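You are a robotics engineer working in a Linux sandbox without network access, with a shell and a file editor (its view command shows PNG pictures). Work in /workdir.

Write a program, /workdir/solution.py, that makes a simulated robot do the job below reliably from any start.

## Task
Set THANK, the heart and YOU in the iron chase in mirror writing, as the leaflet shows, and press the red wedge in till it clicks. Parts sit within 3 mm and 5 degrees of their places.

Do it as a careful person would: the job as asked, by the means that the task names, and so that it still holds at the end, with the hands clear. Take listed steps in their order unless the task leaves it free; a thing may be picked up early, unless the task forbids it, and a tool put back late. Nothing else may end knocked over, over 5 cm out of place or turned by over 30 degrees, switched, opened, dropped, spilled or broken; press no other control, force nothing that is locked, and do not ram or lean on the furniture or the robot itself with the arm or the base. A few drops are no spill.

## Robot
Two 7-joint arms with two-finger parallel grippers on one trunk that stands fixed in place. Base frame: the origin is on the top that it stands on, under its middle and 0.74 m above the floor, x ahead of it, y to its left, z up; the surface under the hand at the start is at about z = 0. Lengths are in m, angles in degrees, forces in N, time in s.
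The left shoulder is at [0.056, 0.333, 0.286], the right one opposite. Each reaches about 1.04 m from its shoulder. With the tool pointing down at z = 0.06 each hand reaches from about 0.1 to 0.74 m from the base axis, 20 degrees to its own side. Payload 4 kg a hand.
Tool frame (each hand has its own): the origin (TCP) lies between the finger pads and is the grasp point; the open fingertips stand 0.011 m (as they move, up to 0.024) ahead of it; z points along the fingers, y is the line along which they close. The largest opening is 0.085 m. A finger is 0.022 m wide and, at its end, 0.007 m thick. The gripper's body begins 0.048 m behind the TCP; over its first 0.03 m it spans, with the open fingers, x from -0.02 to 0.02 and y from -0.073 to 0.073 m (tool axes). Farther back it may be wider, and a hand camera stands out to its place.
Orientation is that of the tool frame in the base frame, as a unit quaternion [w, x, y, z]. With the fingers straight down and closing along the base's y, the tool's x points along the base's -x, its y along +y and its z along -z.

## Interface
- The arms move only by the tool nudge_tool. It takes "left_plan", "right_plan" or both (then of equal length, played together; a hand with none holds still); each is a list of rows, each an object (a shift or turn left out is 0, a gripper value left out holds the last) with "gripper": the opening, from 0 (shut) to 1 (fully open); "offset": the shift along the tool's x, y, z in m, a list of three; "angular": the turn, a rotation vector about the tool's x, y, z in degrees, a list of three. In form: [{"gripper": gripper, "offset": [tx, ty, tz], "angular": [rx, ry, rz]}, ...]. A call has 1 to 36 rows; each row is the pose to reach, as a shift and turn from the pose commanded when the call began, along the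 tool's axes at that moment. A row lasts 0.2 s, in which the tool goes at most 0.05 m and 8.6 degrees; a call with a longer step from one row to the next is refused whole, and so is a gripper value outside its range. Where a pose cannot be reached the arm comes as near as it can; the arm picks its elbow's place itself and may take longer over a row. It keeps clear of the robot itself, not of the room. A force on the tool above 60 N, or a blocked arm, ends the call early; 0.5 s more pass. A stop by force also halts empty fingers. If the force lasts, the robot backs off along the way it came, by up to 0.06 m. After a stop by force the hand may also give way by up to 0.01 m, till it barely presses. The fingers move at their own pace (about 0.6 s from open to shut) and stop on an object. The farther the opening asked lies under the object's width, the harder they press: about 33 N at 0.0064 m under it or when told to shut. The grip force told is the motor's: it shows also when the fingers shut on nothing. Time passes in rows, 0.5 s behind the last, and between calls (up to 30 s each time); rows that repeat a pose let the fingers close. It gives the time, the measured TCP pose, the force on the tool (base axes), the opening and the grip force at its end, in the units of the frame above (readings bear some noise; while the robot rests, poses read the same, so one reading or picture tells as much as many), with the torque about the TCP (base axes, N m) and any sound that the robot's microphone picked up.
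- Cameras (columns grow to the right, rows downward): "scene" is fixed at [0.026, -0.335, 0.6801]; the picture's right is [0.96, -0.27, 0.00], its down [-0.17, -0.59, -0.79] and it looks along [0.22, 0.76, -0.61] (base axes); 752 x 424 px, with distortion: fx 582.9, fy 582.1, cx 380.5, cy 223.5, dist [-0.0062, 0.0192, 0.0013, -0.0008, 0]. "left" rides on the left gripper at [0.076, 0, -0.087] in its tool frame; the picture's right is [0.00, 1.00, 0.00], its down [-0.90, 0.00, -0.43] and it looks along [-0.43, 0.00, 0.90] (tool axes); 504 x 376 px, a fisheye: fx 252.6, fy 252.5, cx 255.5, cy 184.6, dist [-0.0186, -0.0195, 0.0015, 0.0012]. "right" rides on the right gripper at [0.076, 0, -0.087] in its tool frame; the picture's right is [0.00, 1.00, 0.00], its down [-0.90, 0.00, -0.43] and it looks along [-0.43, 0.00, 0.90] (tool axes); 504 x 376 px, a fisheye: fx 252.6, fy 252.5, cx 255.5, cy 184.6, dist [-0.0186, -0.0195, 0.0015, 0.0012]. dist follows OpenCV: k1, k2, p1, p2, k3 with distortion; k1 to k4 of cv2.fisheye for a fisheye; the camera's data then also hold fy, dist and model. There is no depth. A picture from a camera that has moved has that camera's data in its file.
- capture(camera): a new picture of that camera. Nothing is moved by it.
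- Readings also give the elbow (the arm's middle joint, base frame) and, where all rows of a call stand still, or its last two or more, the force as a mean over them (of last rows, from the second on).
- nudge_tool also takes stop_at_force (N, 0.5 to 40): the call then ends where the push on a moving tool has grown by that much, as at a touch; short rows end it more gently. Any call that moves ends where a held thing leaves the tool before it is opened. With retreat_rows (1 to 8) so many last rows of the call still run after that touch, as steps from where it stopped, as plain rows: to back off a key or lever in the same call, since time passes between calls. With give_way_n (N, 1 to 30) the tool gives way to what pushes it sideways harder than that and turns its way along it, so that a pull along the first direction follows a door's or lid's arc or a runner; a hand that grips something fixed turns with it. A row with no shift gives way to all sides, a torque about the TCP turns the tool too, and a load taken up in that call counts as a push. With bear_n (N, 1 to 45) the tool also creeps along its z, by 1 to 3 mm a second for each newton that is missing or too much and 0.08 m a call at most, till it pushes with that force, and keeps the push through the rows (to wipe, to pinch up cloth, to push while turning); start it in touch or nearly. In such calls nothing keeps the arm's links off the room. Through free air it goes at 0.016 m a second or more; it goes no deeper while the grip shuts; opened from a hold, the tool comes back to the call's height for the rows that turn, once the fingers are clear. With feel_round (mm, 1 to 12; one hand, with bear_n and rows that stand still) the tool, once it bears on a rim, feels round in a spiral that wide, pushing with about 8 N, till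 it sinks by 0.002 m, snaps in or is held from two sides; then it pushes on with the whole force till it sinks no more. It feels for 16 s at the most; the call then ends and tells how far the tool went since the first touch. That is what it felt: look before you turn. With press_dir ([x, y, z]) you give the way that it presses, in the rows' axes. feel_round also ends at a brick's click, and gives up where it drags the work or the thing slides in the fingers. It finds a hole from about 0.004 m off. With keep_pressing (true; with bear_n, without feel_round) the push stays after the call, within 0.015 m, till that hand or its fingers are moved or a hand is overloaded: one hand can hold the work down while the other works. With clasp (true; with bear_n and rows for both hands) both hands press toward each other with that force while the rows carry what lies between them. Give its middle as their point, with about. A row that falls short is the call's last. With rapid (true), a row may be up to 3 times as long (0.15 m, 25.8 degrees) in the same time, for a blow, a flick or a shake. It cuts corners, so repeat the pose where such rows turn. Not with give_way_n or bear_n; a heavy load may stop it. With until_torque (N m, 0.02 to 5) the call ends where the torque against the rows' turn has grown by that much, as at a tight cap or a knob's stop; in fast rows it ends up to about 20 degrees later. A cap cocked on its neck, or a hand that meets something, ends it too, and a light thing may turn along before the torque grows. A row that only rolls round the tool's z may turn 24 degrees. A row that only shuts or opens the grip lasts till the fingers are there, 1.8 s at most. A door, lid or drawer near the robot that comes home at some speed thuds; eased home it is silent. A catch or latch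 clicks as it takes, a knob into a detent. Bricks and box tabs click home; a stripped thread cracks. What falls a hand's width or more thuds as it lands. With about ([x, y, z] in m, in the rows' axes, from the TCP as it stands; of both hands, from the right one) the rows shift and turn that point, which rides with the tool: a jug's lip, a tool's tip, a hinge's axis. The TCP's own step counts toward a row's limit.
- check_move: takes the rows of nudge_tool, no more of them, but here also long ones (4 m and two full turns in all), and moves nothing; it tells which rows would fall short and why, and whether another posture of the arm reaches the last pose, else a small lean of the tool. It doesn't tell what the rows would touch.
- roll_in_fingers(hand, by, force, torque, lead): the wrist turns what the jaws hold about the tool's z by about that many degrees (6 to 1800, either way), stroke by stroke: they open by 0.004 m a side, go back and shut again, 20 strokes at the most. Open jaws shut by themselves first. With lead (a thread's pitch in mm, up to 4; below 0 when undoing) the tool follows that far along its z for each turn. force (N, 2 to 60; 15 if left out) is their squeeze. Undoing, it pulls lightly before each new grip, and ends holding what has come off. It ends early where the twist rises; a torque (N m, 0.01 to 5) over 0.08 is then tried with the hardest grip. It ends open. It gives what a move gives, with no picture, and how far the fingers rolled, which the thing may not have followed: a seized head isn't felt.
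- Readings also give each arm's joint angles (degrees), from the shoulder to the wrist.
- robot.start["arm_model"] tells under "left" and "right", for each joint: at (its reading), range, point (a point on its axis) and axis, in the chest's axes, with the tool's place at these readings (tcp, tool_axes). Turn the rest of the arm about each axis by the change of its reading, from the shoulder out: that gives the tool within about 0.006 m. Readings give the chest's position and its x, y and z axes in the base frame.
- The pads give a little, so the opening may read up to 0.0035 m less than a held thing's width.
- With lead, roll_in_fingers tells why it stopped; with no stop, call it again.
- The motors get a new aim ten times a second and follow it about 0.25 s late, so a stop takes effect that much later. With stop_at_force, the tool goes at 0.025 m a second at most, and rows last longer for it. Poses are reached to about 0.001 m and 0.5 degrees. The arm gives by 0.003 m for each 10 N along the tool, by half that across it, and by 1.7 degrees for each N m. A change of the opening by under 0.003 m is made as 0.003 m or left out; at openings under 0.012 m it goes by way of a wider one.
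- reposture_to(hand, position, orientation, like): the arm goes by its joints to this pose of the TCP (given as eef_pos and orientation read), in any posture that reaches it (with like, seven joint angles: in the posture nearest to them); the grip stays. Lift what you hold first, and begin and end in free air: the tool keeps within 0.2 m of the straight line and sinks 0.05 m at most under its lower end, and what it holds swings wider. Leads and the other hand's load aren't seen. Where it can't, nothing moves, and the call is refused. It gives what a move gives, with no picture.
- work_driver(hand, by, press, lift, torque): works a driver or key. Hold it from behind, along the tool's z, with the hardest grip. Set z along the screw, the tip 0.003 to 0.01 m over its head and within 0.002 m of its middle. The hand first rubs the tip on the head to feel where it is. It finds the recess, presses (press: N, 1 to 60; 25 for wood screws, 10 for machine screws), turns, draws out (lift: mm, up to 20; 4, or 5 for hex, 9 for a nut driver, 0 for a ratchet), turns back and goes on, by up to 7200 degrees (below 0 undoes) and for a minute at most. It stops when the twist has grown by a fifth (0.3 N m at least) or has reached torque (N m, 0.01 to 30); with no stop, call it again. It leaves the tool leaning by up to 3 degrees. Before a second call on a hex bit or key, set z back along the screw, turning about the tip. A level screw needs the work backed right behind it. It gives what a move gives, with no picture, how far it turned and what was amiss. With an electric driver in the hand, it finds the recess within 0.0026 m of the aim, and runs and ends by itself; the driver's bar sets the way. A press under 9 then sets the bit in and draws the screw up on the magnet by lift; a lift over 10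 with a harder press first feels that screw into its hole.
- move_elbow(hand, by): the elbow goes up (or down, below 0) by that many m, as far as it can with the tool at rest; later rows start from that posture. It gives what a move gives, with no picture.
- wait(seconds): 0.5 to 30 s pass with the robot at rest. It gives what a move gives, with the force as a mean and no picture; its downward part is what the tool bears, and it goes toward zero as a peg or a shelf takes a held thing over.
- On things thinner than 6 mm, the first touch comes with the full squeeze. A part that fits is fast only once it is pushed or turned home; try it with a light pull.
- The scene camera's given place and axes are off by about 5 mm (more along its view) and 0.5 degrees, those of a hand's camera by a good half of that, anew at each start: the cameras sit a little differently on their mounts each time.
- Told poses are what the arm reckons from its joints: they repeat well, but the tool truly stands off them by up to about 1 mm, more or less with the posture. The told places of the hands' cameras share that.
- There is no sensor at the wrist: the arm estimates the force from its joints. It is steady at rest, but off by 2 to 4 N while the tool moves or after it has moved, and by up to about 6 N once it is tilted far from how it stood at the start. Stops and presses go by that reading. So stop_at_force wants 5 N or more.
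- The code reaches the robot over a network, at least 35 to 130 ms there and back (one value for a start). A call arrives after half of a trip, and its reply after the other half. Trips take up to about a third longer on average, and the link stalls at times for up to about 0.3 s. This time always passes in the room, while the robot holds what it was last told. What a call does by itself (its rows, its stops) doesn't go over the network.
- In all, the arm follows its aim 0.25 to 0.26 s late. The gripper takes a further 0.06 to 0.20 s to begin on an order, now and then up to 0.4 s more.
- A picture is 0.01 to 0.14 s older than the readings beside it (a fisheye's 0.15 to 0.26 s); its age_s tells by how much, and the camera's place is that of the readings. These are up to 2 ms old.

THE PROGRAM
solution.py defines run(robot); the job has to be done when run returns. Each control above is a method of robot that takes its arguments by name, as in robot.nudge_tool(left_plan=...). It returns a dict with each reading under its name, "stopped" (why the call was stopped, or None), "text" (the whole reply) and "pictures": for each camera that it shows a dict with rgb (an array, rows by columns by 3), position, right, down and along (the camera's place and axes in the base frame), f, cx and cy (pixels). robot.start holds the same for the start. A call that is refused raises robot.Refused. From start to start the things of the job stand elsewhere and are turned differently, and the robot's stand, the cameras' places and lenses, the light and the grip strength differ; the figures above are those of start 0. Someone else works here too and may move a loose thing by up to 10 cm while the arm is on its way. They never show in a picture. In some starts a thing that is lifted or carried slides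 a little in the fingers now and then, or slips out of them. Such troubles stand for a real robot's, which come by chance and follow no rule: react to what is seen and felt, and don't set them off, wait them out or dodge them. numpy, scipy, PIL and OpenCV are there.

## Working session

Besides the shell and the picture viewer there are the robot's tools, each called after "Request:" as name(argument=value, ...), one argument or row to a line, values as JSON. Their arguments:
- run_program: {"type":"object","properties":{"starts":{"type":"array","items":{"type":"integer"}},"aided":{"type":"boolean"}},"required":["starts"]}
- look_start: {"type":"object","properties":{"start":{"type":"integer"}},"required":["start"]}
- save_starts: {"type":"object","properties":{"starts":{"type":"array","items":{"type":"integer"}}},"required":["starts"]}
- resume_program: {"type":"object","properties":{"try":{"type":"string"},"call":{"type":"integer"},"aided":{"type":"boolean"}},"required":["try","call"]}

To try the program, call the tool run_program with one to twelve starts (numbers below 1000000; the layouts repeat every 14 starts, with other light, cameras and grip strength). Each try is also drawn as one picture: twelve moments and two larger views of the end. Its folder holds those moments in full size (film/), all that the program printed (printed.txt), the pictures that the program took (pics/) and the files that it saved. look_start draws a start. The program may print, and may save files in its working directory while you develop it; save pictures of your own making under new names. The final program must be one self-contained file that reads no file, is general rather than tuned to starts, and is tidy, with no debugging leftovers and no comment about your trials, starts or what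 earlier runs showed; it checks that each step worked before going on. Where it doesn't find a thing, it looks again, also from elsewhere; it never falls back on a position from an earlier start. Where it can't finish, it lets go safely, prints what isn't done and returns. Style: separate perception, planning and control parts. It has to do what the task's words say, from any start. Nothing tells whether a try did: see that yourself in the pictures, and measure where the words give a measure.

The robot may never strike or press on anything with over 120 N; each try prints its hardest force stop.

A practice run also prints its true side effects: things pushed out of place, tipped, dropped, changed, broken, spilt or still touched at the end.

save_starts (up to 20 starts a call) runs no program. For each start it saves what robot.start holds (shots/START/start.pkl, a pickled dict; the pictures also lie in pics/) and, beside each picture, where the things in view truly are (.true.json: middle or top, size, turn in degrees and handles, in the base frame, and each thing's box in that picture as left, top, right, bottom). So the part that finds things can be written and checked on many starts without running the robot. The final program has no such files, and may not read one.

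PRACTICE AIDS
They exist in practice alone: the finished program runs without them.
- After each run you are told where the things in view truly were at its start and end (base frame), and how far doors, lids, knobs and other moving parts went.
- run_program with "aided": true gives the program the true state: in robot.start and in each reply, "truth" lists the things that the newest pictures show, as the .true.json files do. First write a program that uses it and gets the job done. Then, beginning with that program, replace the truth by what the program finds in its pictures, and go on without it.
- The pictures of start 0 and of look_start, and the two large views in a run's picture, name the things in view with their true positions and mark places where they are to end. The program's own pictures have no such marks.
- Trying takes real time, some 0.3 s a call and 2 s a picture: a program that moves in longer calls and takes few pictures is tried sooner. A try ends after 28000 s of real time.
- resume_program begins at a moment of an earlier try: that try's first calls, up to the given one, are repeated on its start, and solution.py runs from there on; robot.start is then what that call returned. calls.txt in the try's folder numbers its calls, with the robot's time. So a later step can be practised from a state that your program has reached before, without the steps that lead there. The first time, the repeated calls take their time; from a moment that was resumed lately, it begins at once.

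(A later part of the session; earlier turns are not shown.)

```bash
cd /workdir && sed -n 420,860p solution.py
```

```text
    for yaw in np.arange(0, 180, 2) * DEG:
        gap = Box(Pose.flat(0, 0, yaw), (*CHASE_HALF, 1)).distance(ground_grid(Pose(), (0.135, 0.135), step))
        bar, ring = gap < 0, (gap > 0) & (gap < 12 * MM)
        score = cv2.filter2D(covered, -1, np.float32(bar / bar.sum() - ring / ring.sum()) / 2,
                             borderType=cv2.BORDER_CONSTANT)
        if score.max() > best[0]:
            best = (score.max(), Pose.flat(*points.reshape(-1, 3)[score.argmax()][:2], board.yaw + yaw))
    if best[1] is None:
        return None
    ways = [best[1], best[1] * Pose.flat(0, 0, math.pi)]
    marks = [np.nansum(best_of(views, "red", ground_grid(way * Pose((-0.098, 0, 0.02)), (0.012, 0.024), step)))
             for way in ways]
    return ways[np.argmax(marks)] if max(marks) > 2 * min(marks) + 3 else None


def find_leaflet(views, board):
    """The middle of the foot of the pale page that leans back behind the board, with x the way it leans."""
    up, across = np.linspace(0.01, 0.2, 20), np.linspace(-1, 1, 21) * (PAGE_WIDTH / 2 - 5 * MM)
    rim = np.array([(0, s * PAGE_WIDTH / 2, z) for s in (-1, 1) for z in up] + [(0, y, 3 * MM) for y in across])
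    outward = np.array([(0, s, 0) for s in (-1, 1) for _ in up] + [(0, 0, -1)] * len(across))

    def contrast(foot, band):
        page = page_frame(foot)
        inner, outer = (page.to_world(rim + k * band * outward) for k in (-1, 1))
        steps = np.concatenate([np.log((view.values(view.brightness, inner) + 10)
                                       / (view.values(view.brightness, outer) + 10)) for view in views])
        return np.nansum(np.clip(steps, -0.5, 0.5))

    behind = board * Pose.flat(0, BOARD_HALF[1], math.pi / 2)
    foot = max((behind * Pose.flat(x, y, 0) for x in np.arange(0, 0.1, 0.015) for y in np.arange(-0.24, 0.25, 0.02)),
               key=lambda foot: contrast(foot, 15 * MM))
    for band in (12 * MM, 8 * MM, 5 * MM, 3 * MM, 3 * MM):
        foot = max((foot * Pose.flat(*np.multiply(move, band * np.array([0.6, 0.6, 3])))
                    for move in itertools.product((0, -1, 1), repeat=3)), key=lambda foot: contrast(foot, band))
    return foot


def line_samples(across_x, across_y, half, z, step):
    """Points with in-plane normals on lines of constant x and of constant y that span +-half."""
    points, normals = [], []
    for axis, places in enumerate((across_x, across_y)):
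        reach = half[1 - axis] - 3 * MM
        for place in places:
            for t in np.linspace(-reach, reach, max(4, int(2 * reach / step))):
                points.append((place, t, z) if axis == 0 else (t, place, z))
                normals.append(np.eye(3)[axis] * (-1 if place < 0 else 1))
    return np.array(points), np.array(normals)


def rectangle_samples(half, z, step):
    return line_samples((-half[0], half[0]), (-half[1], half[1]), half, z, step)


MAT_EDGE = rectangle_samples(MAT_HALF, BOARD_TOP, 8 * MM)
MAT_LINES = line_samples(np.arange(-11, 12) * MAT_GRID, np.arange(-4, 5) * MAT_GRID, MAT_HALF, BOARD_TOP, 11 * MM)
CHASE_OUTER = rectangle_samples(CHASE_HALF, CHASE_RIM, 4 * MM)
CHASE_INNER = rectangle_samples(CHANNEL_HALF, CHASE_RIM, 4 * MM)


@dataclass
class Edges:
    """Model points of the board or the chase, and where in a view their edges were found."""
    view: View
    points: np.ndarray
    pixels: np.ndarray
    normals: np.ndarray
    sought: int

    def errors(self, body_pose):
        return ((self.view.project(body_pose.to_world(self.points)) - self.pixels) * self.normals).sum(axis=1)


def find_edges(view, pose, samples, kind, reach, wanted):
    """Searches across each sample for a bright line ("ridge"), a step up along its normal ("rise") or any "step"."""
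    points, normals = samples
    world, outward = pose.to_world(points), normals @ pose.R.T
    pixels = view.project(world)
    keep = view.shows(world) & (np.linalg.norm(world - view.pose.p, axis=1) < 0.42)
    keep &= wanted(world, outward)
    if not keep.any():
        return Edges(view, points[keep], pixels[keep], pixels[keep], 0)
    points, world, outward, pixels = points[keep], world[keep], outward[keep], pixels[keep]
    along = unit(view.project(world + MM * np.cross(UP, outward)) - pixels)
    across = along[:, ::-1] * (-1, 1)
    across *= np.sign(((view.project(world + MM * outward) - pixels) * across).sum(axis=1))[:, None]
    offsets = np.arange(-reach - 2, reach + 2.1, 0.5)
    line = pixels[:, None] + offsets[:, None] * across[:, None]
    profile = sum(view.sample(view.brightness, line + k * along[:, None]) for k in range(-3, 4)) / 7
    if kind == "ridge":
        sides = np.stack([profile[:, :-8], profile[:, 8:]])
        response, least = profile[:, 4:-4] - sides.mean(axis=0), 1.5 + 0.6 * np.ptp(sides, axis=0)
    else:
        response = profile[:, 6:-2] - profile[:, 2:-6]
        response, least = np.abs(response) if kind == "step" else response, np.full(response.shape, 7)
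    rows, best = np.arange(len(points)), response.argmax(axis=1)
    peak = np.clip(best, 1, response.shape[1] - 2)
    before, top, after = (response[rows, peak + k] for k in (-1, 0, 1))
    good = (peak == best) & (top > least[rows, peak])
    shift = offsets[4:-4][peak] + 0.25 * (before - after) / (before - 2 * top + after - 1e-6)
    return Edges(view, points[good], (pixels + shift[:, None] * across)[good], across[good], len(good))


def board_edges(view, board, reach):
    def on_mat(world, outward, offsets):
        return np.all([view.sample(view.green, view.project(world + k * MM * outward)) > 0.6 for k in offsets], axis=0)

    found = [find_edges(view, board, MAT_EDGE, "rise", reach,
                        lambda world, outward: on_mat(world, outward, (-4 - reach,)))]
    if reach < 6:
        found.append(find_edges(view, board, MAT_LINES, "ridge", reach,
                                lambda world, outward: on_mat(world, outward, (-3, 3))))
    return found


def chase_edges(view, chase, reach, in_front=()):
    eye = view.pose.p

    def in_sight(world, outward):
        return ~hidden(eye, world, [box.grown(2.5 * MM) for box in in_front])

    def clear_of_foot(world, outward):
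        """An outer edge is left out where the foot of its wall shows right beside it."""
        gap = np.linalg.norm(view.project(world - UP * (CHASE_RIM - BOARD_TOP)) - view.project(world), axis=1)
        facing = ((eye - world) * outward).sum(axis=1)
        wide = gap * facing / np.linalg.norm((eye - world)[:, :2], axis=1) > 2 * reach
        return in_sight(world, outward) & ((facing < 0) | wide)

    return [find_edges(view, chase, CHASE_OUTER, "step", reach, clear_of_foot),
            find_edges(view, chase, CHASE_INNER, "rise", reach, in_sight)]


def solve(errors, x, start, spread, scale):
    """Least squares that shrugs off errors well beyond scale and is drawn towards start by 1 per spread."""
    for _ in range(4):
        now = errors(x)
        slope = np.stack([(errors(x + 1e-3 * step) - now) * 1e3 for step in np.diag(spread)], axis=1)
        weighted = slope.T / (1 + (now / scale) ** 2)
        x = x - spread * np.linalg.solve(weighted @ slope + np.eye(len(x)), weighted @ now + (x - start) / spread)
    return x


def calibrate(views, board, biases):
    """The board, fitted together with the biases of the cameras that took the views; these are set in place."""
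    start = np.r_[board.p[:2], board.yaw, np.zeros(np.size(biases))]
    spread = np.r_[0.02, 0.02, 0.1, np.tile(BIAS_SPREAD, len(biases))]
    x = np.r_[start[:3], np.ravel(biases)]

    def errors(x):
        for bias, value in zip(biases, np.split(x[3:], len(biases))):
            bias[:] = value
        return np.concatenate([e.errors(Pose.flat(*x[:3])) for e in edges])

    for reach in (14, 10, 7, 4, 2.5, 2):
        edges = [e for view in views for e in board_edges(view, Pose.flat(*x[:3]), reach)]
        x = solve(errors, x, start, spread, reach / 5)
        misses = np.abs(errors(x))
    return Pose.flat(*x[:3]) if len(misses) > 400 and np.median(misses) < 0.6 else None


def fit_chase(views, chase, in_front, reaches, spread):
    """The chase fitted to the edges of its rim, and the share of the visible rim that was found there."""
    start = x = np.r_[chase.p[:2], chase.yaw]

    def errors(x):
        return np.concatenate([e.errors(Pose.flat(*x)) for e in edges])

    for reach in reaches:
        edges = [e for view in views for e in chase_edges(view, Pose.flat(*x), reach, in_front)]
        x = solve(errors, x, start, np.array([spread, spread, 10 * spread]), reach / 5)
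    return Pose.flat(*x), (np.abs(errors(x)) < 1.7).sum() / max(20, sum(e.sought for e in edges))


# ======================================================================================================
# Perception: the pieces, by drawing their shapes and comparing that with the pictures
# ======================================================================================================

PATCH_REACH, PATCH_STEP, OVERSAMPLING = 29 * MM, 1 * MM, 3
PATCH_SIZE = 2 * round(PATCH_REACH / PATCH_STEP) + 1
LAYERS = (255 * np.eye(4)).tolist()
DISC = cv2.getStructuringElement(cv2.MORPH_ELLIPSE, (9, 9))
CUBE_TURNS = Rotation.create_group("O").as_matrix().round()
TURNS_BETWEEN = [about_z(yaw * DEG) for yaw in range(0, 360, 18) if yaw % 90]
FREE, FLAT = np.eye(6), np.eye(6)[[0, 1, 5]]
PROBE = np.array([0.6 * MM] * 3 + [2.5 * DEG] * 3)


class Surroundings:
    """What may hide a piece, what it may rest on, and what has a piece's colours without being it."""

    def __init__(self, board, chase, leaflet, others=()):
        self.board, self.chase, self.others = board, chase, list(others)
        self.supports = [board_box(board)] + chase_boxes(chase) + self.others
        self.marks = span((-110, -87), (-25, 25), (CHASE_FLOOR / MM, CHASE_RIM / MM)).moved(chase)
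        self.solids = self.supports + ROBOT_BOXES + [leaflet_box(leaflet)]
        self.coloured = [box.grown(1.5 * MM) for box in self.others] + [leaflet_box(leaflet).grown(4 * MM)]

    def backdrops(self, eye, rays):
        """The rays that end on the bare mat, and those that end on the chase."""
        on_chase = Box(self.chase, (*CHASE_HALF, CHASE_RIM)).grown(2 * MM).hit(eye, rays) < np.inf
        return self.inside_mat(eye, rays, 3 * MM) & ~on_chase, on_chase

    def inside_mat(self, eye, rays, margin):
        on_top = self.board.to_local(eye + rays * ((BOARD_TOP - eye[2]) / np.minimum(rays[..., 2:], -1e-9)))
        return (np.abs(on_top[..., :2]) < MAT_HALF - margin).all(axis=-1)

    def lookalikes(self, eye, rays):
        """For wood and for red, the rays that end on something else of that colour."""
        border = (self.supports[0].grown(1.5 * MM).hit(eye, rays) < np.inf) & ~self.inside_mat(eye, rays, 1.5 * MM)
        both = hidden(eye, eye + 10 * rays, self.coloured)
        return np.stack([both | border, both | (self.marks.hit(eye, rays) < np.inf)], axis=-1)

    def allows(self, fit):
        """Whether a piece could be there, neither sunk into something nor hanging in the air."""
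        sunk = any(box.distance(fit.pose.p) < 5 * MM for box in self.supports + [TABLE])
        return not sunk and self.height_over(fit.pose.to_world(fit.shape.skin)) < 6 * MM

    def height_over(self, points):
        """How far these points could sink before the first of them rests on something."""
        sky, floor = points * (1, 1, 0) + UP, np.zeros(len(points))
        for box in self.supports:
            if box.distance(points[0]) < 45 * MM:
                floor = np.maximum(floor, 1 - Box(box.pose, box.half - (MM, MM, 0)).hit(sky, -UP))
        return (points[:, 2] - floor).min()

    def beyond_edges(self, point):
        """For board and chase, how far the point lies outside its nearest edge, and which way that edge faces."""
        for frame, half in ((self.board, BOARD_HALF), (self.chase, CHASE_HALF)):
            local = frame.to_local(point)[:2]
            axis = (np.abs(local) - half).argmax()
            yield abs(local[axis]) - half[axis], frame.R[:, axis] * np.sign(local[axis])

    def levels(self, point):
        """The heights at which a piece near this point could lie flat."""
        (board, _), (chase, _) = self.beyond_edges(point)
        fixed = ((0, board > 0), (BOARD_TOP, board < 8 * MM and chase > 0), (CHASE_RIM, chase < 8 * MM),
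                 (CHASE_FLOOR, chase < 0))
        return [level for level, possible in fixed if possible] + [
            box.corners()[:, 2].max() for box in self.others if np.linalg.norm((box.pose.p - point)[:2]) < 16 * MM]

    def leanings(self, point):
        """The directions in which a piece near this point could lean off an edge or off another piece."""
        (board, off_board), (chase, off_chase) = self.beyond_edges(point)
        across = self.chase.R[:, 1]
        ways = [off_board] * int(-12 * MM < board < 24 * MM) + [off_chase] * int(-12 * MM < chase < 24 * MM)
        ways += [across, -across] * int(chase < -8 * MM)
        return ways + [unit((point - box.pose.p) * (1, 1, 0)) for box in self.others if box.distance(point) < 14 * MM]


class Patch:
    """What one view shows round one piece, as a pinhole camera aimed at it would see that. Three layers tell how
    warm each place is, whether it has a piece's colour and whether it is red. Anything may show where there is a
    lookalike behind; a fourth layer charges for such places, so that a fit gains nothing by uncovering them."""

    def __init__(self, view, near, surroundings):
        eye, centre = view.pose.p, near.pose.p
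        along = unit(centre - eye)
        right = unit(np.cross(view.pose.R[:, 1], along))
        self.view, self.distance = view, np.linalg.norm(centre - eye)
        self.frame = Pose(eye, np.stack([right, np.cross(along, right), along], axis=1))
        points = ground_grid(Pose(centre, self.frame.R), (PATCH_REACH, PATCH_REACH), PATCH_STEP)
        pixels, rays = view.project(points), points - eye
        depth = near.hit(eye, rays)
        own = depth < np.inf
        covered = hidden(eye, eye + rays * np.where(own, depth, 0)[..., None], surroundings.solids)
        usable = view.shows(eye + rays * np.where(own, depth, 1)[..., None], 2 * MM)
        usable &= cv2.dilate(np.uint8(covered), np.ones((3, 3))) == 0
        brightness, warm, wood, red, green, burnt = (view.sample(image, pixels) for image in (
            view.brightness, view.warm, view.wood, view.red, view.green, view.burnt))
        # Glare makes wood and iron alike pale, but leaves the mat green.
        pale = ramp(brightness, 105, 145) * np.maximum(1 - wood - red - green, 0)
        on_mat, on_chase = surroundings.backdrops(eye, rays)
        clear = usable * (1 - burnt * ~on_mat) * (1 - pale * on_chase)
        self.visible, self.worth = clear[own].mean(), min(1, 0.18 / self.distance)
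        self.blur = math.hypot(self.distance / 200, 0.4 * MM) / PATCH_STEP
        lit, lookalike = ramp(brightness, 10, 40), surroundings.lookalikes(eye, rays)
        alike, sure = lookalike.any(axis=-1), warm[own & usable & (wood + red > 0.7)]
        scale = max(np.percentile(sure, 75), 8) if len(sure) > 40 else 30

        def layers(*images):
            return np.float32(np.stack(np.broadcast_arrays(*images), axis=-1)).reshape(-1, 4)

        self.seen = layers(warm / scale, wood + red + pale * on_mat, red, 0)
        self.background = self.seen * layers(alike, alike, lookalike[..., 1], 0) + np.float32([0, 0, 0, 1])
        self.weight = layers(1 - burnt, 0.4 * lit, 0.4 * lit * (1 - burnt), 0.28 * own * alike) * layers(*[clear] * 4)
        self.weight *= self.worth

    def outline(self, points):
        """Places on the oversampled canvas, in sixteenths of a pixel."""
        q = self.frame.to_local(points)
        at = (q[..., :2] / q[..., 2:] * self.distance + PATCH_REACH) / PATCH_STEP
        return np.int32(((at + 0.5) * OVERSAMPLING - 0.5) * 16)

    def draw(self, shape, pose):
        """How much of each pixel is filled by the sides across x, y and z and by the raised face or the chamfers."""
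        canvas = np.zeros((PATCH_SIZE * OVERSAMPLING, PATCH_SIZE * OVERSAMPLING, 4), np.uint8)
        eye, body = pose.to_local(self.frame.p), self.outline(pose.to_world(shape.body))
        sides = [(cv2.convexHull(body[corners]), axis) for axis, sign, place, corners in shape.sides
                 if sign * (eye[axis] - place) > 0]
        extra = self.outline(pose.to_world(shape.face)) if shape.face.size else [cv2.convexHull(body)]
        extra = [(polygon, 3) for polygon in extra]
        for polygon, layer in sides + extra if shape.face.size and eye[2] > shape.half[2] - RELIEF else extra + sides:
            cv2.fillPoly(canvas, [polygon], LAYERS[layer], shift=4)
        drawn = cv2.resize(canvas, (PATCH_SIZE, PATCH_SIZE), interpolation=cv2.INTER_AREA) * np.float32(1 / 255)
        return cv2.GaussianBlur(drawn, (0, 0), self.blur).reshape(-1, 4)

    def errors(self, shape, pose, blur=0.0):
        """Drawn minus seen. Each side is given the light that suits it best; a black face has no warmth."""
        drawn = self.draw(shape, pose)
        errors = (1 - drawn @ np.ones((4, 1), np.float32)) * self.background - self.seen
        lit = drawn[:, :3 + int(shape.redness[3])]
        weighted = (lit * self.weight[:, :1]).T
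        light = np.linalg.solve(weighted @ lit + 3 * np.eye(len(weighted)), 3 * 0.8 - weighted @ errors[:, 0])
        errors[:, 0] += lit @ np.float32(np.clip(light, 0.12, 1.6))
        errors[:, 1] += drawn @ np.float32([1, 1, 1, shape.redness[3]])
        errors[:, 1] += (1 - shape.redness[3]) * drawn[:, 3] * np.minimum(self.seen[:, 1], 0.6)
        errors[:, 2] += drawn @ shape.redness
        errors *= self.weight
        return (cv2.GaussianBlur(errors.reshape(PATCH_SIZE, -1, 4), (0, 0), blur) if blur else errors).ravel()

    def lacks(self, fit):
        """Whether enough of the place of this fit is in sight to tell that the piece isn't there."""
        sides = self.draw(fit.shape, fit.pose)[:, :3].T * self.weight[:, 1] / (0.4 * self.worth)
        return sides.sum() > 150 and (sides @ self.seen[:, 1] < 0.3 * sides.sum(axis=1) + 8).all()


def patches_of(views, near, surroundings, count=4):
    """The best few views of a place, from as different directions as there are."""
    centre = near.pose.p
    patches = [Patch(view, near, surroundings) for view in views
               if np.linalg.norm(view.pose.p - centre) < 0.36 and view.shows(centre[None], -3 * MM)[0]]
    patches, chosen = [patch for patch in patches if patch.visible > 0.45], []

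    def use(patch):
        apart = min([angle_between(patch.frame.R[:, 2], other.frame.R[:, 2]) for other in chosen] + [40 * DEG])
        return patch.visible / patch.distance ** 2 * (apart + 5 * DEG)

    while patches and len(chosen) < count:
        chosen.append(max(patches, key=use))
        patches.remove(chosen[-1])
    return chosen


@dataclass
class Fit:
    shape: Shape
    pose: Pose
    cost: float = math.inf
    level: float = None  # the height of what it lies flat on; None for a piece that leans

    @property
    def box(self):
        return Box(self.pose, self.shape.half)

    @property
    def lean(self):
        """How far the piece is from lying flat on one of its sides."""
        return math.acos(min(1, np.abs(self.pose.R[2]).max()))

    @property
    def doubt(self):
        """The cost, raised for positions that are rare or have more ways to match by chance."""
        leaning = 1 if self.level is not None else 1.15 if self.lean > 9 * DEG else 1.6
        return self.cost * leaning * (1.15 if self.pose.R[2, 2] < -0.7 else 1)

    def twins(self):
        """The poses in which the piece looks just the same."""
        return [self.pose] + [self.pose * Pose.flat(0, 0, math.pi)] * (self.shape.name in SAME_TURNED_ROUND)

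    def agrees_with(self, other):
        return self.shape is other.shape and any(pose.angle_to(other.pose) < 40 * DEG for pose in self.twins())


def mismatch(patches, shape, pose, blur=0.0):
    return np.concatenate([patch.errors(shape, pose, blur) for patch in patches])


def missed_share(patches, fit):
    """The errors of a fit as a share of all that there is to explain."""
    errors = mismatch(patches, fit.shape, fit.pose).reshape(-1, 4)
    seen = np.concatenate([patch.weight * (patch.seen - patch.background * (
        1 - patch.draw(fit.shape, fit.pose).sum(axis=1, keepdims=True))) for patch in patches])
    return np.square(errors[:, :3]).sum() / (np.square(seen[:, :3]).sum() + 1)


def refine(patches, shape, pose, freedoms, surroundings=None, rounds=6, blur=0.0):
    """Moves a shape along the freedoms (shifts and turns in base axes) until it matches the patches best.
    With surroundings it is also held to rest on them."""

    def moved(pose, amounts):
        step = amounts @ freedoms * PROBE
        return Pose(pose.p + step[:3], turn(step[3:]) @ pose.R)

    def errors(pose):
        gap = surroundings.height_over(pose.to_world(shape.skin)) if surroundings else 0.0
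        return np.r_[mismatch(patches, shape, pose, blur), np.clip(gap / MM, -6, 6)]

    now, probes = errors(pose), np.eye(len(freedoms))
    for _ in range(rounds):
        slope = np.stack([errors(moved(pose, probe)) - errors(moved(pose, -probe)) for probe in probes]) / 2
        step = -np.linalg.solve(slope @ slope.T + 0.05 * probes, slope @ now)
        step /= max(1, np.abs(step).max() / 4)
        tried = [(errors(moved(pose, k * step)), k) for k in (0.4, 1, 2)]
        after, k = min(tried, key=lambda result: result[0] @ result[0])
        if after @ after > 0.998 * (now @ now):
            break
        pose, now = moved(pose, k * step), after
    return Fit(shape, pose, float(now @ now))


def laid_flat(shape, pose, level):
    """The nearest pose in which the shape lies flat at that level."""
    axis = np.abs(pose.R[2]).argmax()
    up = pose.R[:, axis] * np.sign(pose.R[2, axis])
    return Pose((*pose.p[:2], level + shape.half[axis]), turn(unit(np.cross(up, UP)) * angle_between(up, UP)) @ pose.R)


def fitted(patches, shape, pose, level, surroundings, **options):
    """A fit that lies flat at the level or, with none, leans as it likes."""
    if level is None:
        return refine(patches, shape, pose, FREE, surroundings, **options)
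    return replace(refine(patches, shape, laid_flat(shape, pose, level), FLAT, **options), level=level)


def rough_fits(patches, centre, surroundings):
    """Fits of a plain block that fills the same outlines: one for each level and one for each way of leaning."""
    filled = [copy.copy(patch) for patch in patches]
    for patch in filled:
        solid = cv2.morphologyEx(patch.seen.reshape(PATCH_SIZE, -1, 4), cv2.MORPH_CLOSE, DISC).reshape(-1, 4)
        patch.seen = solid * np.float32([1, 1, 0, 0])
        patch.background = np.maximum(patch.seen * (patch.background[:, 1:2] != 0), np.float32([0, 0, 0, 1]))
    yaws, fits = [about_z(yaw * DEG) for yaw in (0, 30, 60)], []
    for level in surroundings.levels(centre):
        fits.append([fitted(filled, PLAIN_BLOCK, Pose(centre, R), level, surroundings, rounds=8, blur=1.5)
                     for R in yaws])
    for way in surroundings.leanings(centre):
        tip = turn(np.cross(UP, way) * 25 * DEG)
        freedoms = np.vstack([FREE[:3], np.r_[0, 0, 0, tip[:, 2]]])
        fits.append([refine(filled, PLAIN_BLOCK, Pose(centre, tip @ R), freedoms, surroundings, 8, 1.5) for R in yaws])
    return [min(tries, key=lambda fit: fit.cost) for tries in fits]
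```

```bash
cd /workdir && sed -n 860,1290p solution.py
```

```text
def best_round(patches, fit, turns, count, surroundings):
    """The best few fits of any shape that has the middle of this fit and is turned from it by one of the turns."""
    middle, guesses = fit.pose * Pose(fit.shape.middle), []
    for shape, R in itertools.product(SHAPES.values(), turns):
        pose = middle * Pose(R=R) * Pose(-shape.middle)
        guesses.append((shape, pose if fit.level is None else laid_flat(shape, pose, fit.level)))
    guesses.sort(key=lambda guess: np.square(mismatch(patches, *guess, 1.5)).sum())
    return [fitted(patches, *guess, fit.level, surroundings) for guess in guesses[:count]]


def rivals(patches, fit, surroundings):
    """The best fits in the same place: several with the face the same way, one with it on each other side."""
    fits = best_round(patches, fit, [R for R in CUBE_TURNS if R[2, 2] == 1], 6, surroundings)
    for normal in np.vstack([np.eye(3)[:2], -np.eye(3)]):
        fits += best_round(patches, fit, [R for R in CUBE_TURNS if R[:, 2] @ normal == 1], 1, surroundings)
    return fits


def recognise(patches, centre, surroundings):
    """Fits of the likeliest shapes in their likeliest positions."""
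    fits, roughs = [], rough_fits(patches, centre, surroundings)
    for rough in roughs:
        if rough.cost < 1.8 * min(other.cost for other in roughs):
            fits += best_round(patches, rough, list(CUBE_TURNS) + TURNS_BETWEEN, 5, surroundings)
    best = min(fits, key=lambda fit: fit.doubt)
    fits += [fitted(patches, best.shape, best.pose, level, surroundings)
             for level in surroundings.levels(best.pose.p) if level != best.level]
    return fits + rivals(patches, min(fits, key=lambda fit: fit.doubt), surroundings)


def piece_spots(views, surroundings, margin):
    """Places on and round the board that have a piece's colours in all views and aren't explained otherwise."""
    step = 3 * MM
    points = ground_grid(surroundings.board.shifted(UP * 17 * MM), BOARD_HALF + margin, step)
    votes, voters = np.zeros(points.shape[:2]), np.zeros(points.shape[:2])
    for view in views:
        eye, pixels = view.pose.p, view.project(points)
        colours = np.stack([view.sample(view.wood, pixels), view.sample(view.red, pixels)], axis=-1)
        explained = surroundings.lookalikes(eye, points - eye)
        weight = (view.shows(points) & ~hidden(eye, points, ROBOT_BOXES) & ~explained.all(axis=-1)) * ramp(
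            -np.linalg.norm(points - eye, axis=-1), -0.4, -0.2)
        votes += weight * cv2.morphologyEx((colours * ~explained).max(axis=-1), cv2.MORPH_CLOSE, np.ones((3, 3)))
        voters += weight * ~explained[..., 0]
    score = cv2.GaussianBlur(votes, (0, 0), 1.7) / (cv2.GaussianBlur(voters, (0, 0), 1.7) + 0.15)
    peaks = (score == maximum_filter(score, 11, mode="constant", cval=1)) & (score > 0.42)
    return list(points[peaks][np.argsort(-score[peaks])])


# ======================================================================================================
# Perception: keeping track of where everything is
# ======================================================================================================

CLEAR_LEAD = 1.35  # by this factor a fit has to beat every other reading of a piece
POOR_FIT = 0.4  # a fit that leaves this share of a patch unexplained is no piece
NEAR_BOARD = 0.12


@dataclass(eq=False)
class Piece:
    fit: Fit
    views: list  # the pictures since it last moved
    read: bool = False  # whether its kind and its way up are known
    guesses: list = field(default_factory=list)  # the fits that those pictures don't rule out
    looks: list = field(default_factory=list)  # the directions from which a closer look has been tried
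    moves: int = 0  # how often it has been put down
    slides: int = 0  # how often it has slid in the fingers
    misses: int = 0  # how often in a row it couldn't be taken up
    failures: list = field(default_factory=list)  # tool poses at which it couldn't be taken up or put down

    @property
    def name(self):
        return self.fit.shape.name

    @property
    def upright(self):
        return self.fit.pose.R[2, 2] > 0.7

    @property
    def spare(self):
        return self.read and self.name not in LINE

    @property
    def given_up(self):
        return self.moves > 9 or self.misses > 9

    @property
    def facing_known(self):
        return all(fit.pose.R[:, 2] @ self.fit.pose.R[:, 2] > 0.7 for fit in self.guesses)

    def keep(self, view):
        """Adds a view, and drops all but the nearest few."""
        self.views = sorted(self.views + [view], key=lambda view: np.linalg.norm(view.pose.p - self.fit.pose.p))[:6]

    def doubt(self, views):
        """Has the piece read anew, starting from these views."""
        self.views, self.looks, self.read = list(views), [], False


class Scene:
    def __init__(self, board, leaflet):
        self.board, self.leaflet, self.chase = board, leaflet, board
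        self.surveyed = False  # till a survey has found them, chase and pieces may be anywhere on the board
        self.pieces, self.last_seen = [], {}
        self.margin = NEAR_BOARD  # how far beyond the board pieces are looked for

    def start_over(self, board, leaflet, chase, views):
        """Takes in a survey. Of what was known before, only the pieces that stand in the chase are kept."""
        self.board, self.leaflet, self.surveyed = board, leaflet, True
        self.pieces = self.in_chase()
        self.move_chase(chase)
        for piece in self.pieces:
            piece.views = list(views)
        self.add_pieces(views)

    def in_chase(self):
        return [piece for piece in self.pieces if piece.fit.level == CHASE_FLOOR]

    def move_chase(self, chase):
        for piece in self.in_chase():
            piece.fit = replace(piece.fit, pose=chase * self.chase.inverse() * piece.fit.pose)
        self.chase = chase

    def others(self, piece):
        return [other for other in self.pieces if other is not piece]

    def surroundings(self, piece=None):
        return Surroundings(self.board, self.chase, self.leaflet, [other.fit.box for other in self.others(piece)])

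    def named(self, name):
        return next((piece for piece in self.pieces if piece.read and piece.name == name), None)

    def slot(self, name):
        """Where a piece belongs: the type is set close from the start of the line, the wedge fills the rest."""
        before = sum(2 * SHAPES[other].half[0] + 0.1 * MM for other in LINE[:LINE.index(name)])
        half = SHAPES[name].half
        x = CHANNEL_HALF[0] - before - half[0]
        if name == LINE[-1]:
            x = (x + half[0] - CHANNEL_HALF[0]) / 2
        return self.chase * Pose((x, 0, CHASE_FLOOR + half[2]))

    def is_set(self, piece):
        if piece is None or piece.name not in LINE or piece.fit.level != CHASE_FLOOR:
            return False
        slot = self.slot(piece.name)
        return np.linalg.norm(piece.fit.pose.p - slot.p) < 3 * MM and any(
            pose.angle_to(slot) < 7 * DEG for pose in piece.fit.twins())

    def blends_in(self, piece):
        """Whether this is the wedge in its slot, which only touch can check: the chase is marked red there."""
        return piece.name == LINE[-1] and piece.read and self.is_set(piece)

    def still_to_set(self):
        return [name for name in LINE if not self.is_set(self.named(name))]

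    def remove(self, piece):
        self.pieces.remove(piece)
        if piece.read:
            self.last_seen[piece.name] = piece.fit.pose.p

    def add_pieces(self, views):
        new = [Piece(Fit(PLAIN_BLOCK, Pose(spot)), list(views))
               for spot in piece_spots(views, self.surroundings(), self.margin)]
        self.pieces += new
        for piece in new:
            self.identify(piece)

    def try_slot(self, name, view):
        """Adds the piece if the view shows it in its slot, where it doesn't stand out from what is next to it."""
        piece = Piece(Fit(SHAPES[name], self.slot(name), level=CHASE_FLOOR), [view])
        patches = patches_of([view], piece.fit.box.grown(3 * MM), self.surroundings())
        free = all(np.linalg.norm(other.fit.pose.p - piece.fit.pose.p) > 14 * MM for other in self.pieces)
        if free and patches and missed_share(patches, piece.fit) < POOR_FIT:
            self.pieces.append(piece)
            self.identify(piece)

    def identify(self, piece):
        """Fits the piece to all its views. What was thought so far stands unless something else fits clearly better."""
        old, surroundings, new = piece.fit, self.surroundings(piece), piece.fit.shape is PLAIN_BLOCK
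        patches = patches_of(piece.views, old.box.grown(5 * MM if new else 3 * MM), surroundings)
        if not patches or self.blends_in(piece):
            return self.remove(piece) if new else None
        taken = {other.name for other in self.others(piece) if other.read}

        def doubt(fit):
            return fit.doubt * (1.25 if fit.shape.name in taken else 1)

        kept = [] if new else [fitted(patches, old.shape, old.pose, old.level, surroundings)]
        fits = rivals(patches, kept[0], surroundings) if piece.read else recognise(patches, old.pose.p, surroundings)
        fits = sorted(kept + list(filter(surroundings.allows, fits)), key=doubt)
        if not fits:
            return self.remove(piece)
        stands = kept and doubt(kept[0]) < (1.3 if piece.read else 1.1) * doubt(fits[0])
        piece.fit = best = kept[0] if stands else fits[0]
        if missed_share(patches, best) > POOR_FIT or np.linalg.norm(best.pose.p - old.pose.p) > 30 * MM:
            return self.remove(piece)
        piece.guesses = [fit for fit in fits if doubt(fit) < CLEAR_LEAD * doubt(best)]
        face_seen = not best.shape.face.size or any(
            patch.distance < 0.3 and patch.frame.R[:, 2] @ best.pose.R[:, 2] < -0.5 for patch in patches)
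        piece.read = bool(piece.read and stands) or face_seen and all(best.agrees_with(fit) for fit in piece.guesses)
        for other in self.others(piece):
            other.read = other.read and not (piece.read and other.name == piece.name)
            if best.box.distance(other.fit.pose.p) < 4 * MM:
                self.remove(other)

    def take_in(self, view, looked_at=None):
        """Forgets the loose pieces that the view shows to be gone, measures the one looked at and adds new ones.
        Tells whether the one looked at is as it was thought to be."""
        for piece in [piece for piece in self.pieces if piece is looked_at or not self.is_set(piece)]:
            for patch in patches_of([view], piece.fit.box.grown(3 * MM), self.surroundings(piece)):
                if patch.lacks(piece.fit):
                    self.remove(piece)
                else:
                    piece.keep(view)
        same = looked_at in self.pieces and self.measure(looked_at, view)
        self.add_pieces([view])
        return same and looked_at in self.pieces

    def measure(self, piece, view):
        """Fits a piece to a close view. Tells whether that has left its kind and its place much the same."""
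        old, surroundings = piece.fit, self.surroundings(piece)
        close = patches_of([view], old.box.grown(3 * MM), surroundings)
        if not close or self.blends_in(piece):
            return True
        glimpse = refine(close, old.shape, refine(close, old.shape, old.pose, FLAT, blur=2.0).pose, FLAT)
        if not near(glimpse.pose, old.pose, 5 * MM, 10 * DEG) or missed_share(close, glimpse) > 0.3:
            piece.doubt([view])
        self.identify(piece)
        if piece.read and piece.fit.level is not None:
            piece.fit = fitted(close, piece.fit.shape, piece.fit.pose, piece.fit.level, surroundings)
        return piece.fit.shape is old.shape and near(piece.fit.pose, old.pose, 7 * MM, 12 * DEG)

    def chase_gone(self, view):
        """Whether the mat shows where one of the four sides of the chase's rim should be."""
        points, outward = CHASE_OUTER
        rim = self.chase.to_world(points - 4 * MM * outward)
        green = np.where(np.linalg.norm(rim - view.pose.p, axis=1) < 0.3, view.values(view.green, rim), np.nan)
        sides = [green[outward @ way > 0.5] for way in np.unique(outward, axis=0)]
        return any((side > 0.7).sum() > 5 + 0.3 * np.isfinite(side).sum() for side in sides)

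    def measure_chase(self, views):
        """Fits the chase anew; what stands in it is taken to have moved along. Tells whether its rim was found."""
        chase, share = fit_chase(views, self.chase, [piece.fit.box for piece in self.pieces], (5, 4, 3, 2), 2 * MM)
        if share > 0.4:
            self.move_chase(chase)
        return share > 0.4

    def has_slid(self, view, tool, load):
        """Whether the view shows a held piece clearly off the place between the pads where it was grasped."""
        bare, held = copy.copy(view), load.box.moved(tool)
        bare.load = []
        patch = Patch(bare, held.grown(6 * MM), self.surroundings())
        shifts = np.array([(x, 0, z) for x in np.arange(-6, 6.1, 1.5) for z in range(0, 13, 2)]) * MM @ tool.R.T
        costs = np.array([np.square(patch.errors(load.shape, held.pose.shifted(shift))).sum() for shift in shifts])
        seen = np.linalg.norm(np.cross(shifts, patch.frame.R[:, 2]), axis=1)
        return costs[seen > 3.5 * MM].min() < 0.6 * costs[seen < 2 * MM].min()


# ======================================================================================================
# Planning: what an arm can reach, and by which way
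# ======================================================================================================

SHOULDERS = {"left": np.array([0.06, 0.33, 0.286]), "right": np.array([0.06, -0.33, 0.286])}
SIDES = tuple(SHOULDERS)
UPPER_ARM, FOREARM, WRIST_TO_TCP = 0.4208, 0.3143, 0.3095
WRIST_RANGE = (0.262, 0.718)
ROW_SHIFT, ROW_TURN = 45 * MM, 8 * DEG
RESTING = {"left": (65 * DEG, 0.36, 0.27, 0, 0, 0), "right": (5 * DEG, 0.33, 0.25, 0, 0, 0)}
DETOURS = ((0, 0), (0.03, 0), (0.07, 0), (0.12, 0), (0.05, 0.1), (0.1, 0.25), (0.2, 0.25))
TOOL_DOWN = np.diag([1.0, -1.0, -1.0])  # fingers down, camera towards +x


def posture(side, p, R):
    """Wrist distance, elbow height and the three wrist angles of the elbow-up posture, for stacks of tool poses."""
    wrist = p - WRIST_TO_TCP * R[..., 2] - SHOULDERS[side]
    distance, radial = np.linalg.norm(wrist, axis=-1), unit(wrist * (1, 1, 0))
    lift = np.arcsin(wrist[..., 2] / distance) + np.arccos(
        np.clip((UPPER_ARM ** 2 + distance ** 2 - FOREARM ** 2) / (2 * UPPER_ARM * distance), -1, 1))
    elbow = UPPER_ARM * (np.cos(lift)[..., None] * radial + np.sin(lift)[..., None] * UP)
    forearm, sideways = unit(wrist - elbow), np.cross(radial, UP)
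    m = np.stack([np.cross(sideways, forearm), sideways, forearm], axis=-2) @ R
    twist = np.arctan2(m[..., 1, 0] - m[..., 0, 1], m[..., 0, 0] + m[..., 1, 1])
    swing = np.arctan2(m[..., 1, 2], np.abs(m[..., 0, 2]) + 0.1) * np.sign(m[..., 0, 2])
    bend = np.arccos(np.clip(m[..., 2, 2], -1, 1)) * -np.sign(m[..., 0, 2])
    return distance, elbow[..., 2] + SHOULDERS[side][2], swing, bend, twist - swing


def strain(side, p, R):
    """How awkward tool poses are for an arm: about 0 when easy, infinite when out of reach."""
    distance, _, swing, bend, roll = posture(side, p, R)
    off_other = np.linalg.norm((p - WRIST_TO_TCP * R[..., 2] - SHOULDERS[side] * (1, -1, 1))[..., :2], axis=-1)
    reached = ((distance > WRIST_RANGE[0]) & (distance < WRIST_RANGE[1]) & (np.abs(bend) < 110 * DEG)
               & (np.abs(roll) < 140 * DEG) & (np.abs(heading(side, p, R)[5]) < 140 * DEG) & (off_other > 0.1))
    cost = (ramp(np.abs(roll), 90 * DEG, 140 * DEG) + ramp(np.abs(swing), 30 * DEG, 90 * DEG)
            + ramp(-bend, -10 * DEG, 30 * DEG) + ramp(distance, 0.69, 0.73) + ramp(-distance, -0.29, -0.25)
            + 2 * ramp(-off_other, -0.17, -0.11))
    return np.where(reached, 0.3 * cost, np.inf)


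def heading(side, p, R):
    """Coordinates in which straight lines are natural for the arm: the wrist's bearing and radius from the
    shoulder, the TCP's height, the tool's lean (outward, sideways) and its roll from 'camera outward'."""
    wrist = p - WRIST_TO_TCP * R[..., 2] - SHOULDERS[side]
    radial = unit(wrist * (1, 1, 0))
    m = np.stack([radial, np.cross(radial, UP), radial * 0 - UP], axis=-2) @ R
    return (np.arctan2(wrist[..., 1], wrist[..., 0]), np.hypot(wrist[..., 0], wrist[..., 1]), p[..., 2],
            m[..., 0, 2], m[..., 1, 2], np.arctan2(m[..., 1, 0] - m[..., 0, 1], m[..., 0, 0] + m[..., 1, 1]))


def from_heading(side, bearing, radius, height, outward, sideways, roll):
    lean = np.array([-sideways, outward, 0])
    R = about_z(bearing) @ TOOL_DOWN @ turn(unit(lean) * math.asin(np.linalg.norm(lean))) @ about_z(roll)
    wrist = SHOULDERS[side] + radius * np.array([math.cos(bearing), math.sin(bearing), 0])
    return Pose((*(wrist + WRIST_TO_TCP * R[:, 2])[:2], height), R)


def stacked(poses):
    return np.array([pose.p for pose in poses]), np.array([pose.R for pose in poses])


def swing_between(side, start, end, rise=0.0, tuck=0.0):
    """Poses at most one row apart on the arm's natural way from start to end, arched by rise and drawn in by tuck."""
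    a, b = (np.array(heading(side, pose.p, pose.R)) for pose in (start, end))

    def at(t):
        bearing, radius, height, *lean_and_roll = a + t * (b - a)
        arch = min(1, 4 * t, 4 - 4 * t)
        radius -= arch * np.clip(radius - WRIST_RANGE[0] - 20 * MM, 0, tuck)
        return from_heading(side, bearing, radius, height + arch * rise, *lean_and_roll)

    def way(count):
        return [at(t) for t in np.arange(count) / count] + [end]

    rough = way(12)
    rows = max(max(np.linalg.norm(p.p - q.p) / ROW_SHIFT, p.angle_to(q) / ROW_TURN) for p, q in zip(rough, rough[1:]))
    return way(math.ceil(13 * rows + 0.01))[1:]


def clearance(p, R, parts, obstacles):
    """The least gap between boxes that lie along the tool's axes and the obstacles, for stacks of tool poses."""
    centres, halves = np.array([part.pose.p for part in parts]), np.array([part.half for part in parts])
    least, own = np.full(len(p), np.inf), np.broadcast_to(np.eye(3), R.shape)
    for obstacle in obstacles:
        other, offset = obstacle.pose.R.T @ R, (obstacle.pose.p - p)[:, None] @ R
        crossed = unit(np.cross(own[:, :, None], other[:, None])).reshape(-1, 9, 3)
        axes = np.concatenate([own, other, crossed], axis=1)
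        spread = np.abs(axes @ other.transpose(0, 2, 1)) @ obstacle.half
        gaps = np.abs(axes @ offset.transpose(0, 2, 1) - axes @ centres.T) - np.abs(axes) @ halves.T
        least = np.minimum(least, (gaps - spread[..., None]).max(axis=1).min(axis=1))
    return least


def clear_ways(side, start, end, parts, obstacles):
    """Ways from start to end, shortest first, that come no nearer to anything than their ends do or than is safe."""
    wanted = [min(12 * MM, clearance(*stacked([start, end]), parts, [box]).min() - 2 * MM) for box in obstacles]
    for rise, tuck in DETOURS:
        poses = swing_between(side, start, end, rise, tuck)
        p, R = stacked(poses)
        if all(clearance(p, R, parts, [box]).min() > gap for box, gap in zip(obstacles, wanted)):
            yield poses


def looking_at(point, bearing, slope, distance):
    """The tool pose whose camera sees point a little above the fingers, from that bearing and slope off vertical."""
    eye = point + distance * direction_of(bearing, slope)
    R = about_z(bearing) @ turn((0, slope - 15 * DEG, 0)) @ TOOL_DOWN
    return Pose(eye - R @ CAMERA_ON_TOOL, R)


def viewpoints(point, direction, distance, leeway, obstacles, sides):
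    """Arms and tool poses that see a point from within leeway of that direction, the best first.
    The first of the sides is preferred."""
    options = []
    for bearing, slope in itertools.product(np.arange(0, 360, 15) * DEG, np.arange(0, 61, 15) * DEG):
        misfit = angle_between(direction_of(bearing, slope), direction)
        if misfit < leeway:
            aside = abs(wrap(bearing - math.atan2(direction[1], direction[0])))
            options.append((2 * misfit + 0.6 * aside, looking_at(point, bearing, slope, distance)))
    p, R = stacked([pose for _, pose in options])
    blocked = np.where(clearance(p, R, hand_boxes(FULL_OPENING), obstacles) > 12 * MM, 0, np.inf)
    options = [(misfit + cost, side, pose) for rank, side in enumerate(sides)
               for (misfit, pose), cost in zip(options, blocked + strain(side, p, R) + 0.8 * rank)]
    return [(side, pose) for cost, side, pose in sorted(options, key=lambda option: option[0]) if cost < np.inf]


# ======================================================================================================
# Planning: where to look, how to grasp and where to put a piece down on its way
# ======================================================================================================

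CARRY_HEIGHT = 54 * MM  # of a carried piece's underside
FINGER_ROOM = 12 * MM  # the jaws open by this much more than a piece is wide
SETTING_DEPTH = 8 * MM  # how far down a piece the fingers reach to set it; the rim lies just under that
MOST_TILT = 56 * DEG
LEAST_GAP = 0.5 * MM


def obstacles(scene, piece=None):
    """All that the hand has to keep clear of, but for this piece. Well beyond the board's ends it stays high."""
    pieces = [other.fit.box.grown(0 if scene.is_set(other) else 2 * MM if other.read else 3.5 * MM)
              for other in scene.others(piece)]
    beyond = [span((s * 440, s * 900), (-300, 300), (0, 120)).moved(scene.board) for s in (-1, 1)]
    beyond = [box for box in beyond if piece is None or box.distance(piece.fit.pose.p) > 50 * MM]
    anywhere = Box(scene.board, (*(BOARD_HALF + 40 * MM), 44 * MM))
    work = chase_boxes(scene.chase) + pieces if scene.surveyed else [anywhere]
    return [TABLE, board_box(scene.board), leaflet_box(scene.leaflet).grown(6 * MM), *ROBOT_BOXES, *beyond, *work]


def survey_stations(board, number):
    """Points that cover the board from right to left, and directions to see them from, which change by number."""
    return [(board.to_world((0.3 - 0.075 * i, (-0.1, 0.06)[(i + number) % 2], 0.02)),
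             direction_of(board.yaw + (180, 80, 250, 150)[(i + number // 2) % 4] * DEG, (15, 15, 30)[i % 3] * DEG))
            for i in range(9)]


def next_look(piece):
    """A direction, not tried yet, from which a piece might be read; the wedge's way up shows at its ends."""
    for fit in piece.guesses:
        x, y, normal = fit.pose.R.T
        if not fit.shape.face.size:
            ways = [UP + y, UP - y]
        elif normal[2] > 0.7:
            ways = [normal + 0.45 * aside for aside in (x, -x, y, -y)]
        else:
            ways = [UP + normal]
        for way in ways:
            if way[2] > 0.5 and all(angle_between(way, tried) > 25 * DEG for tried in piece.looks):
                return unit(way)
    return None


@dataclass(eq=False)
```

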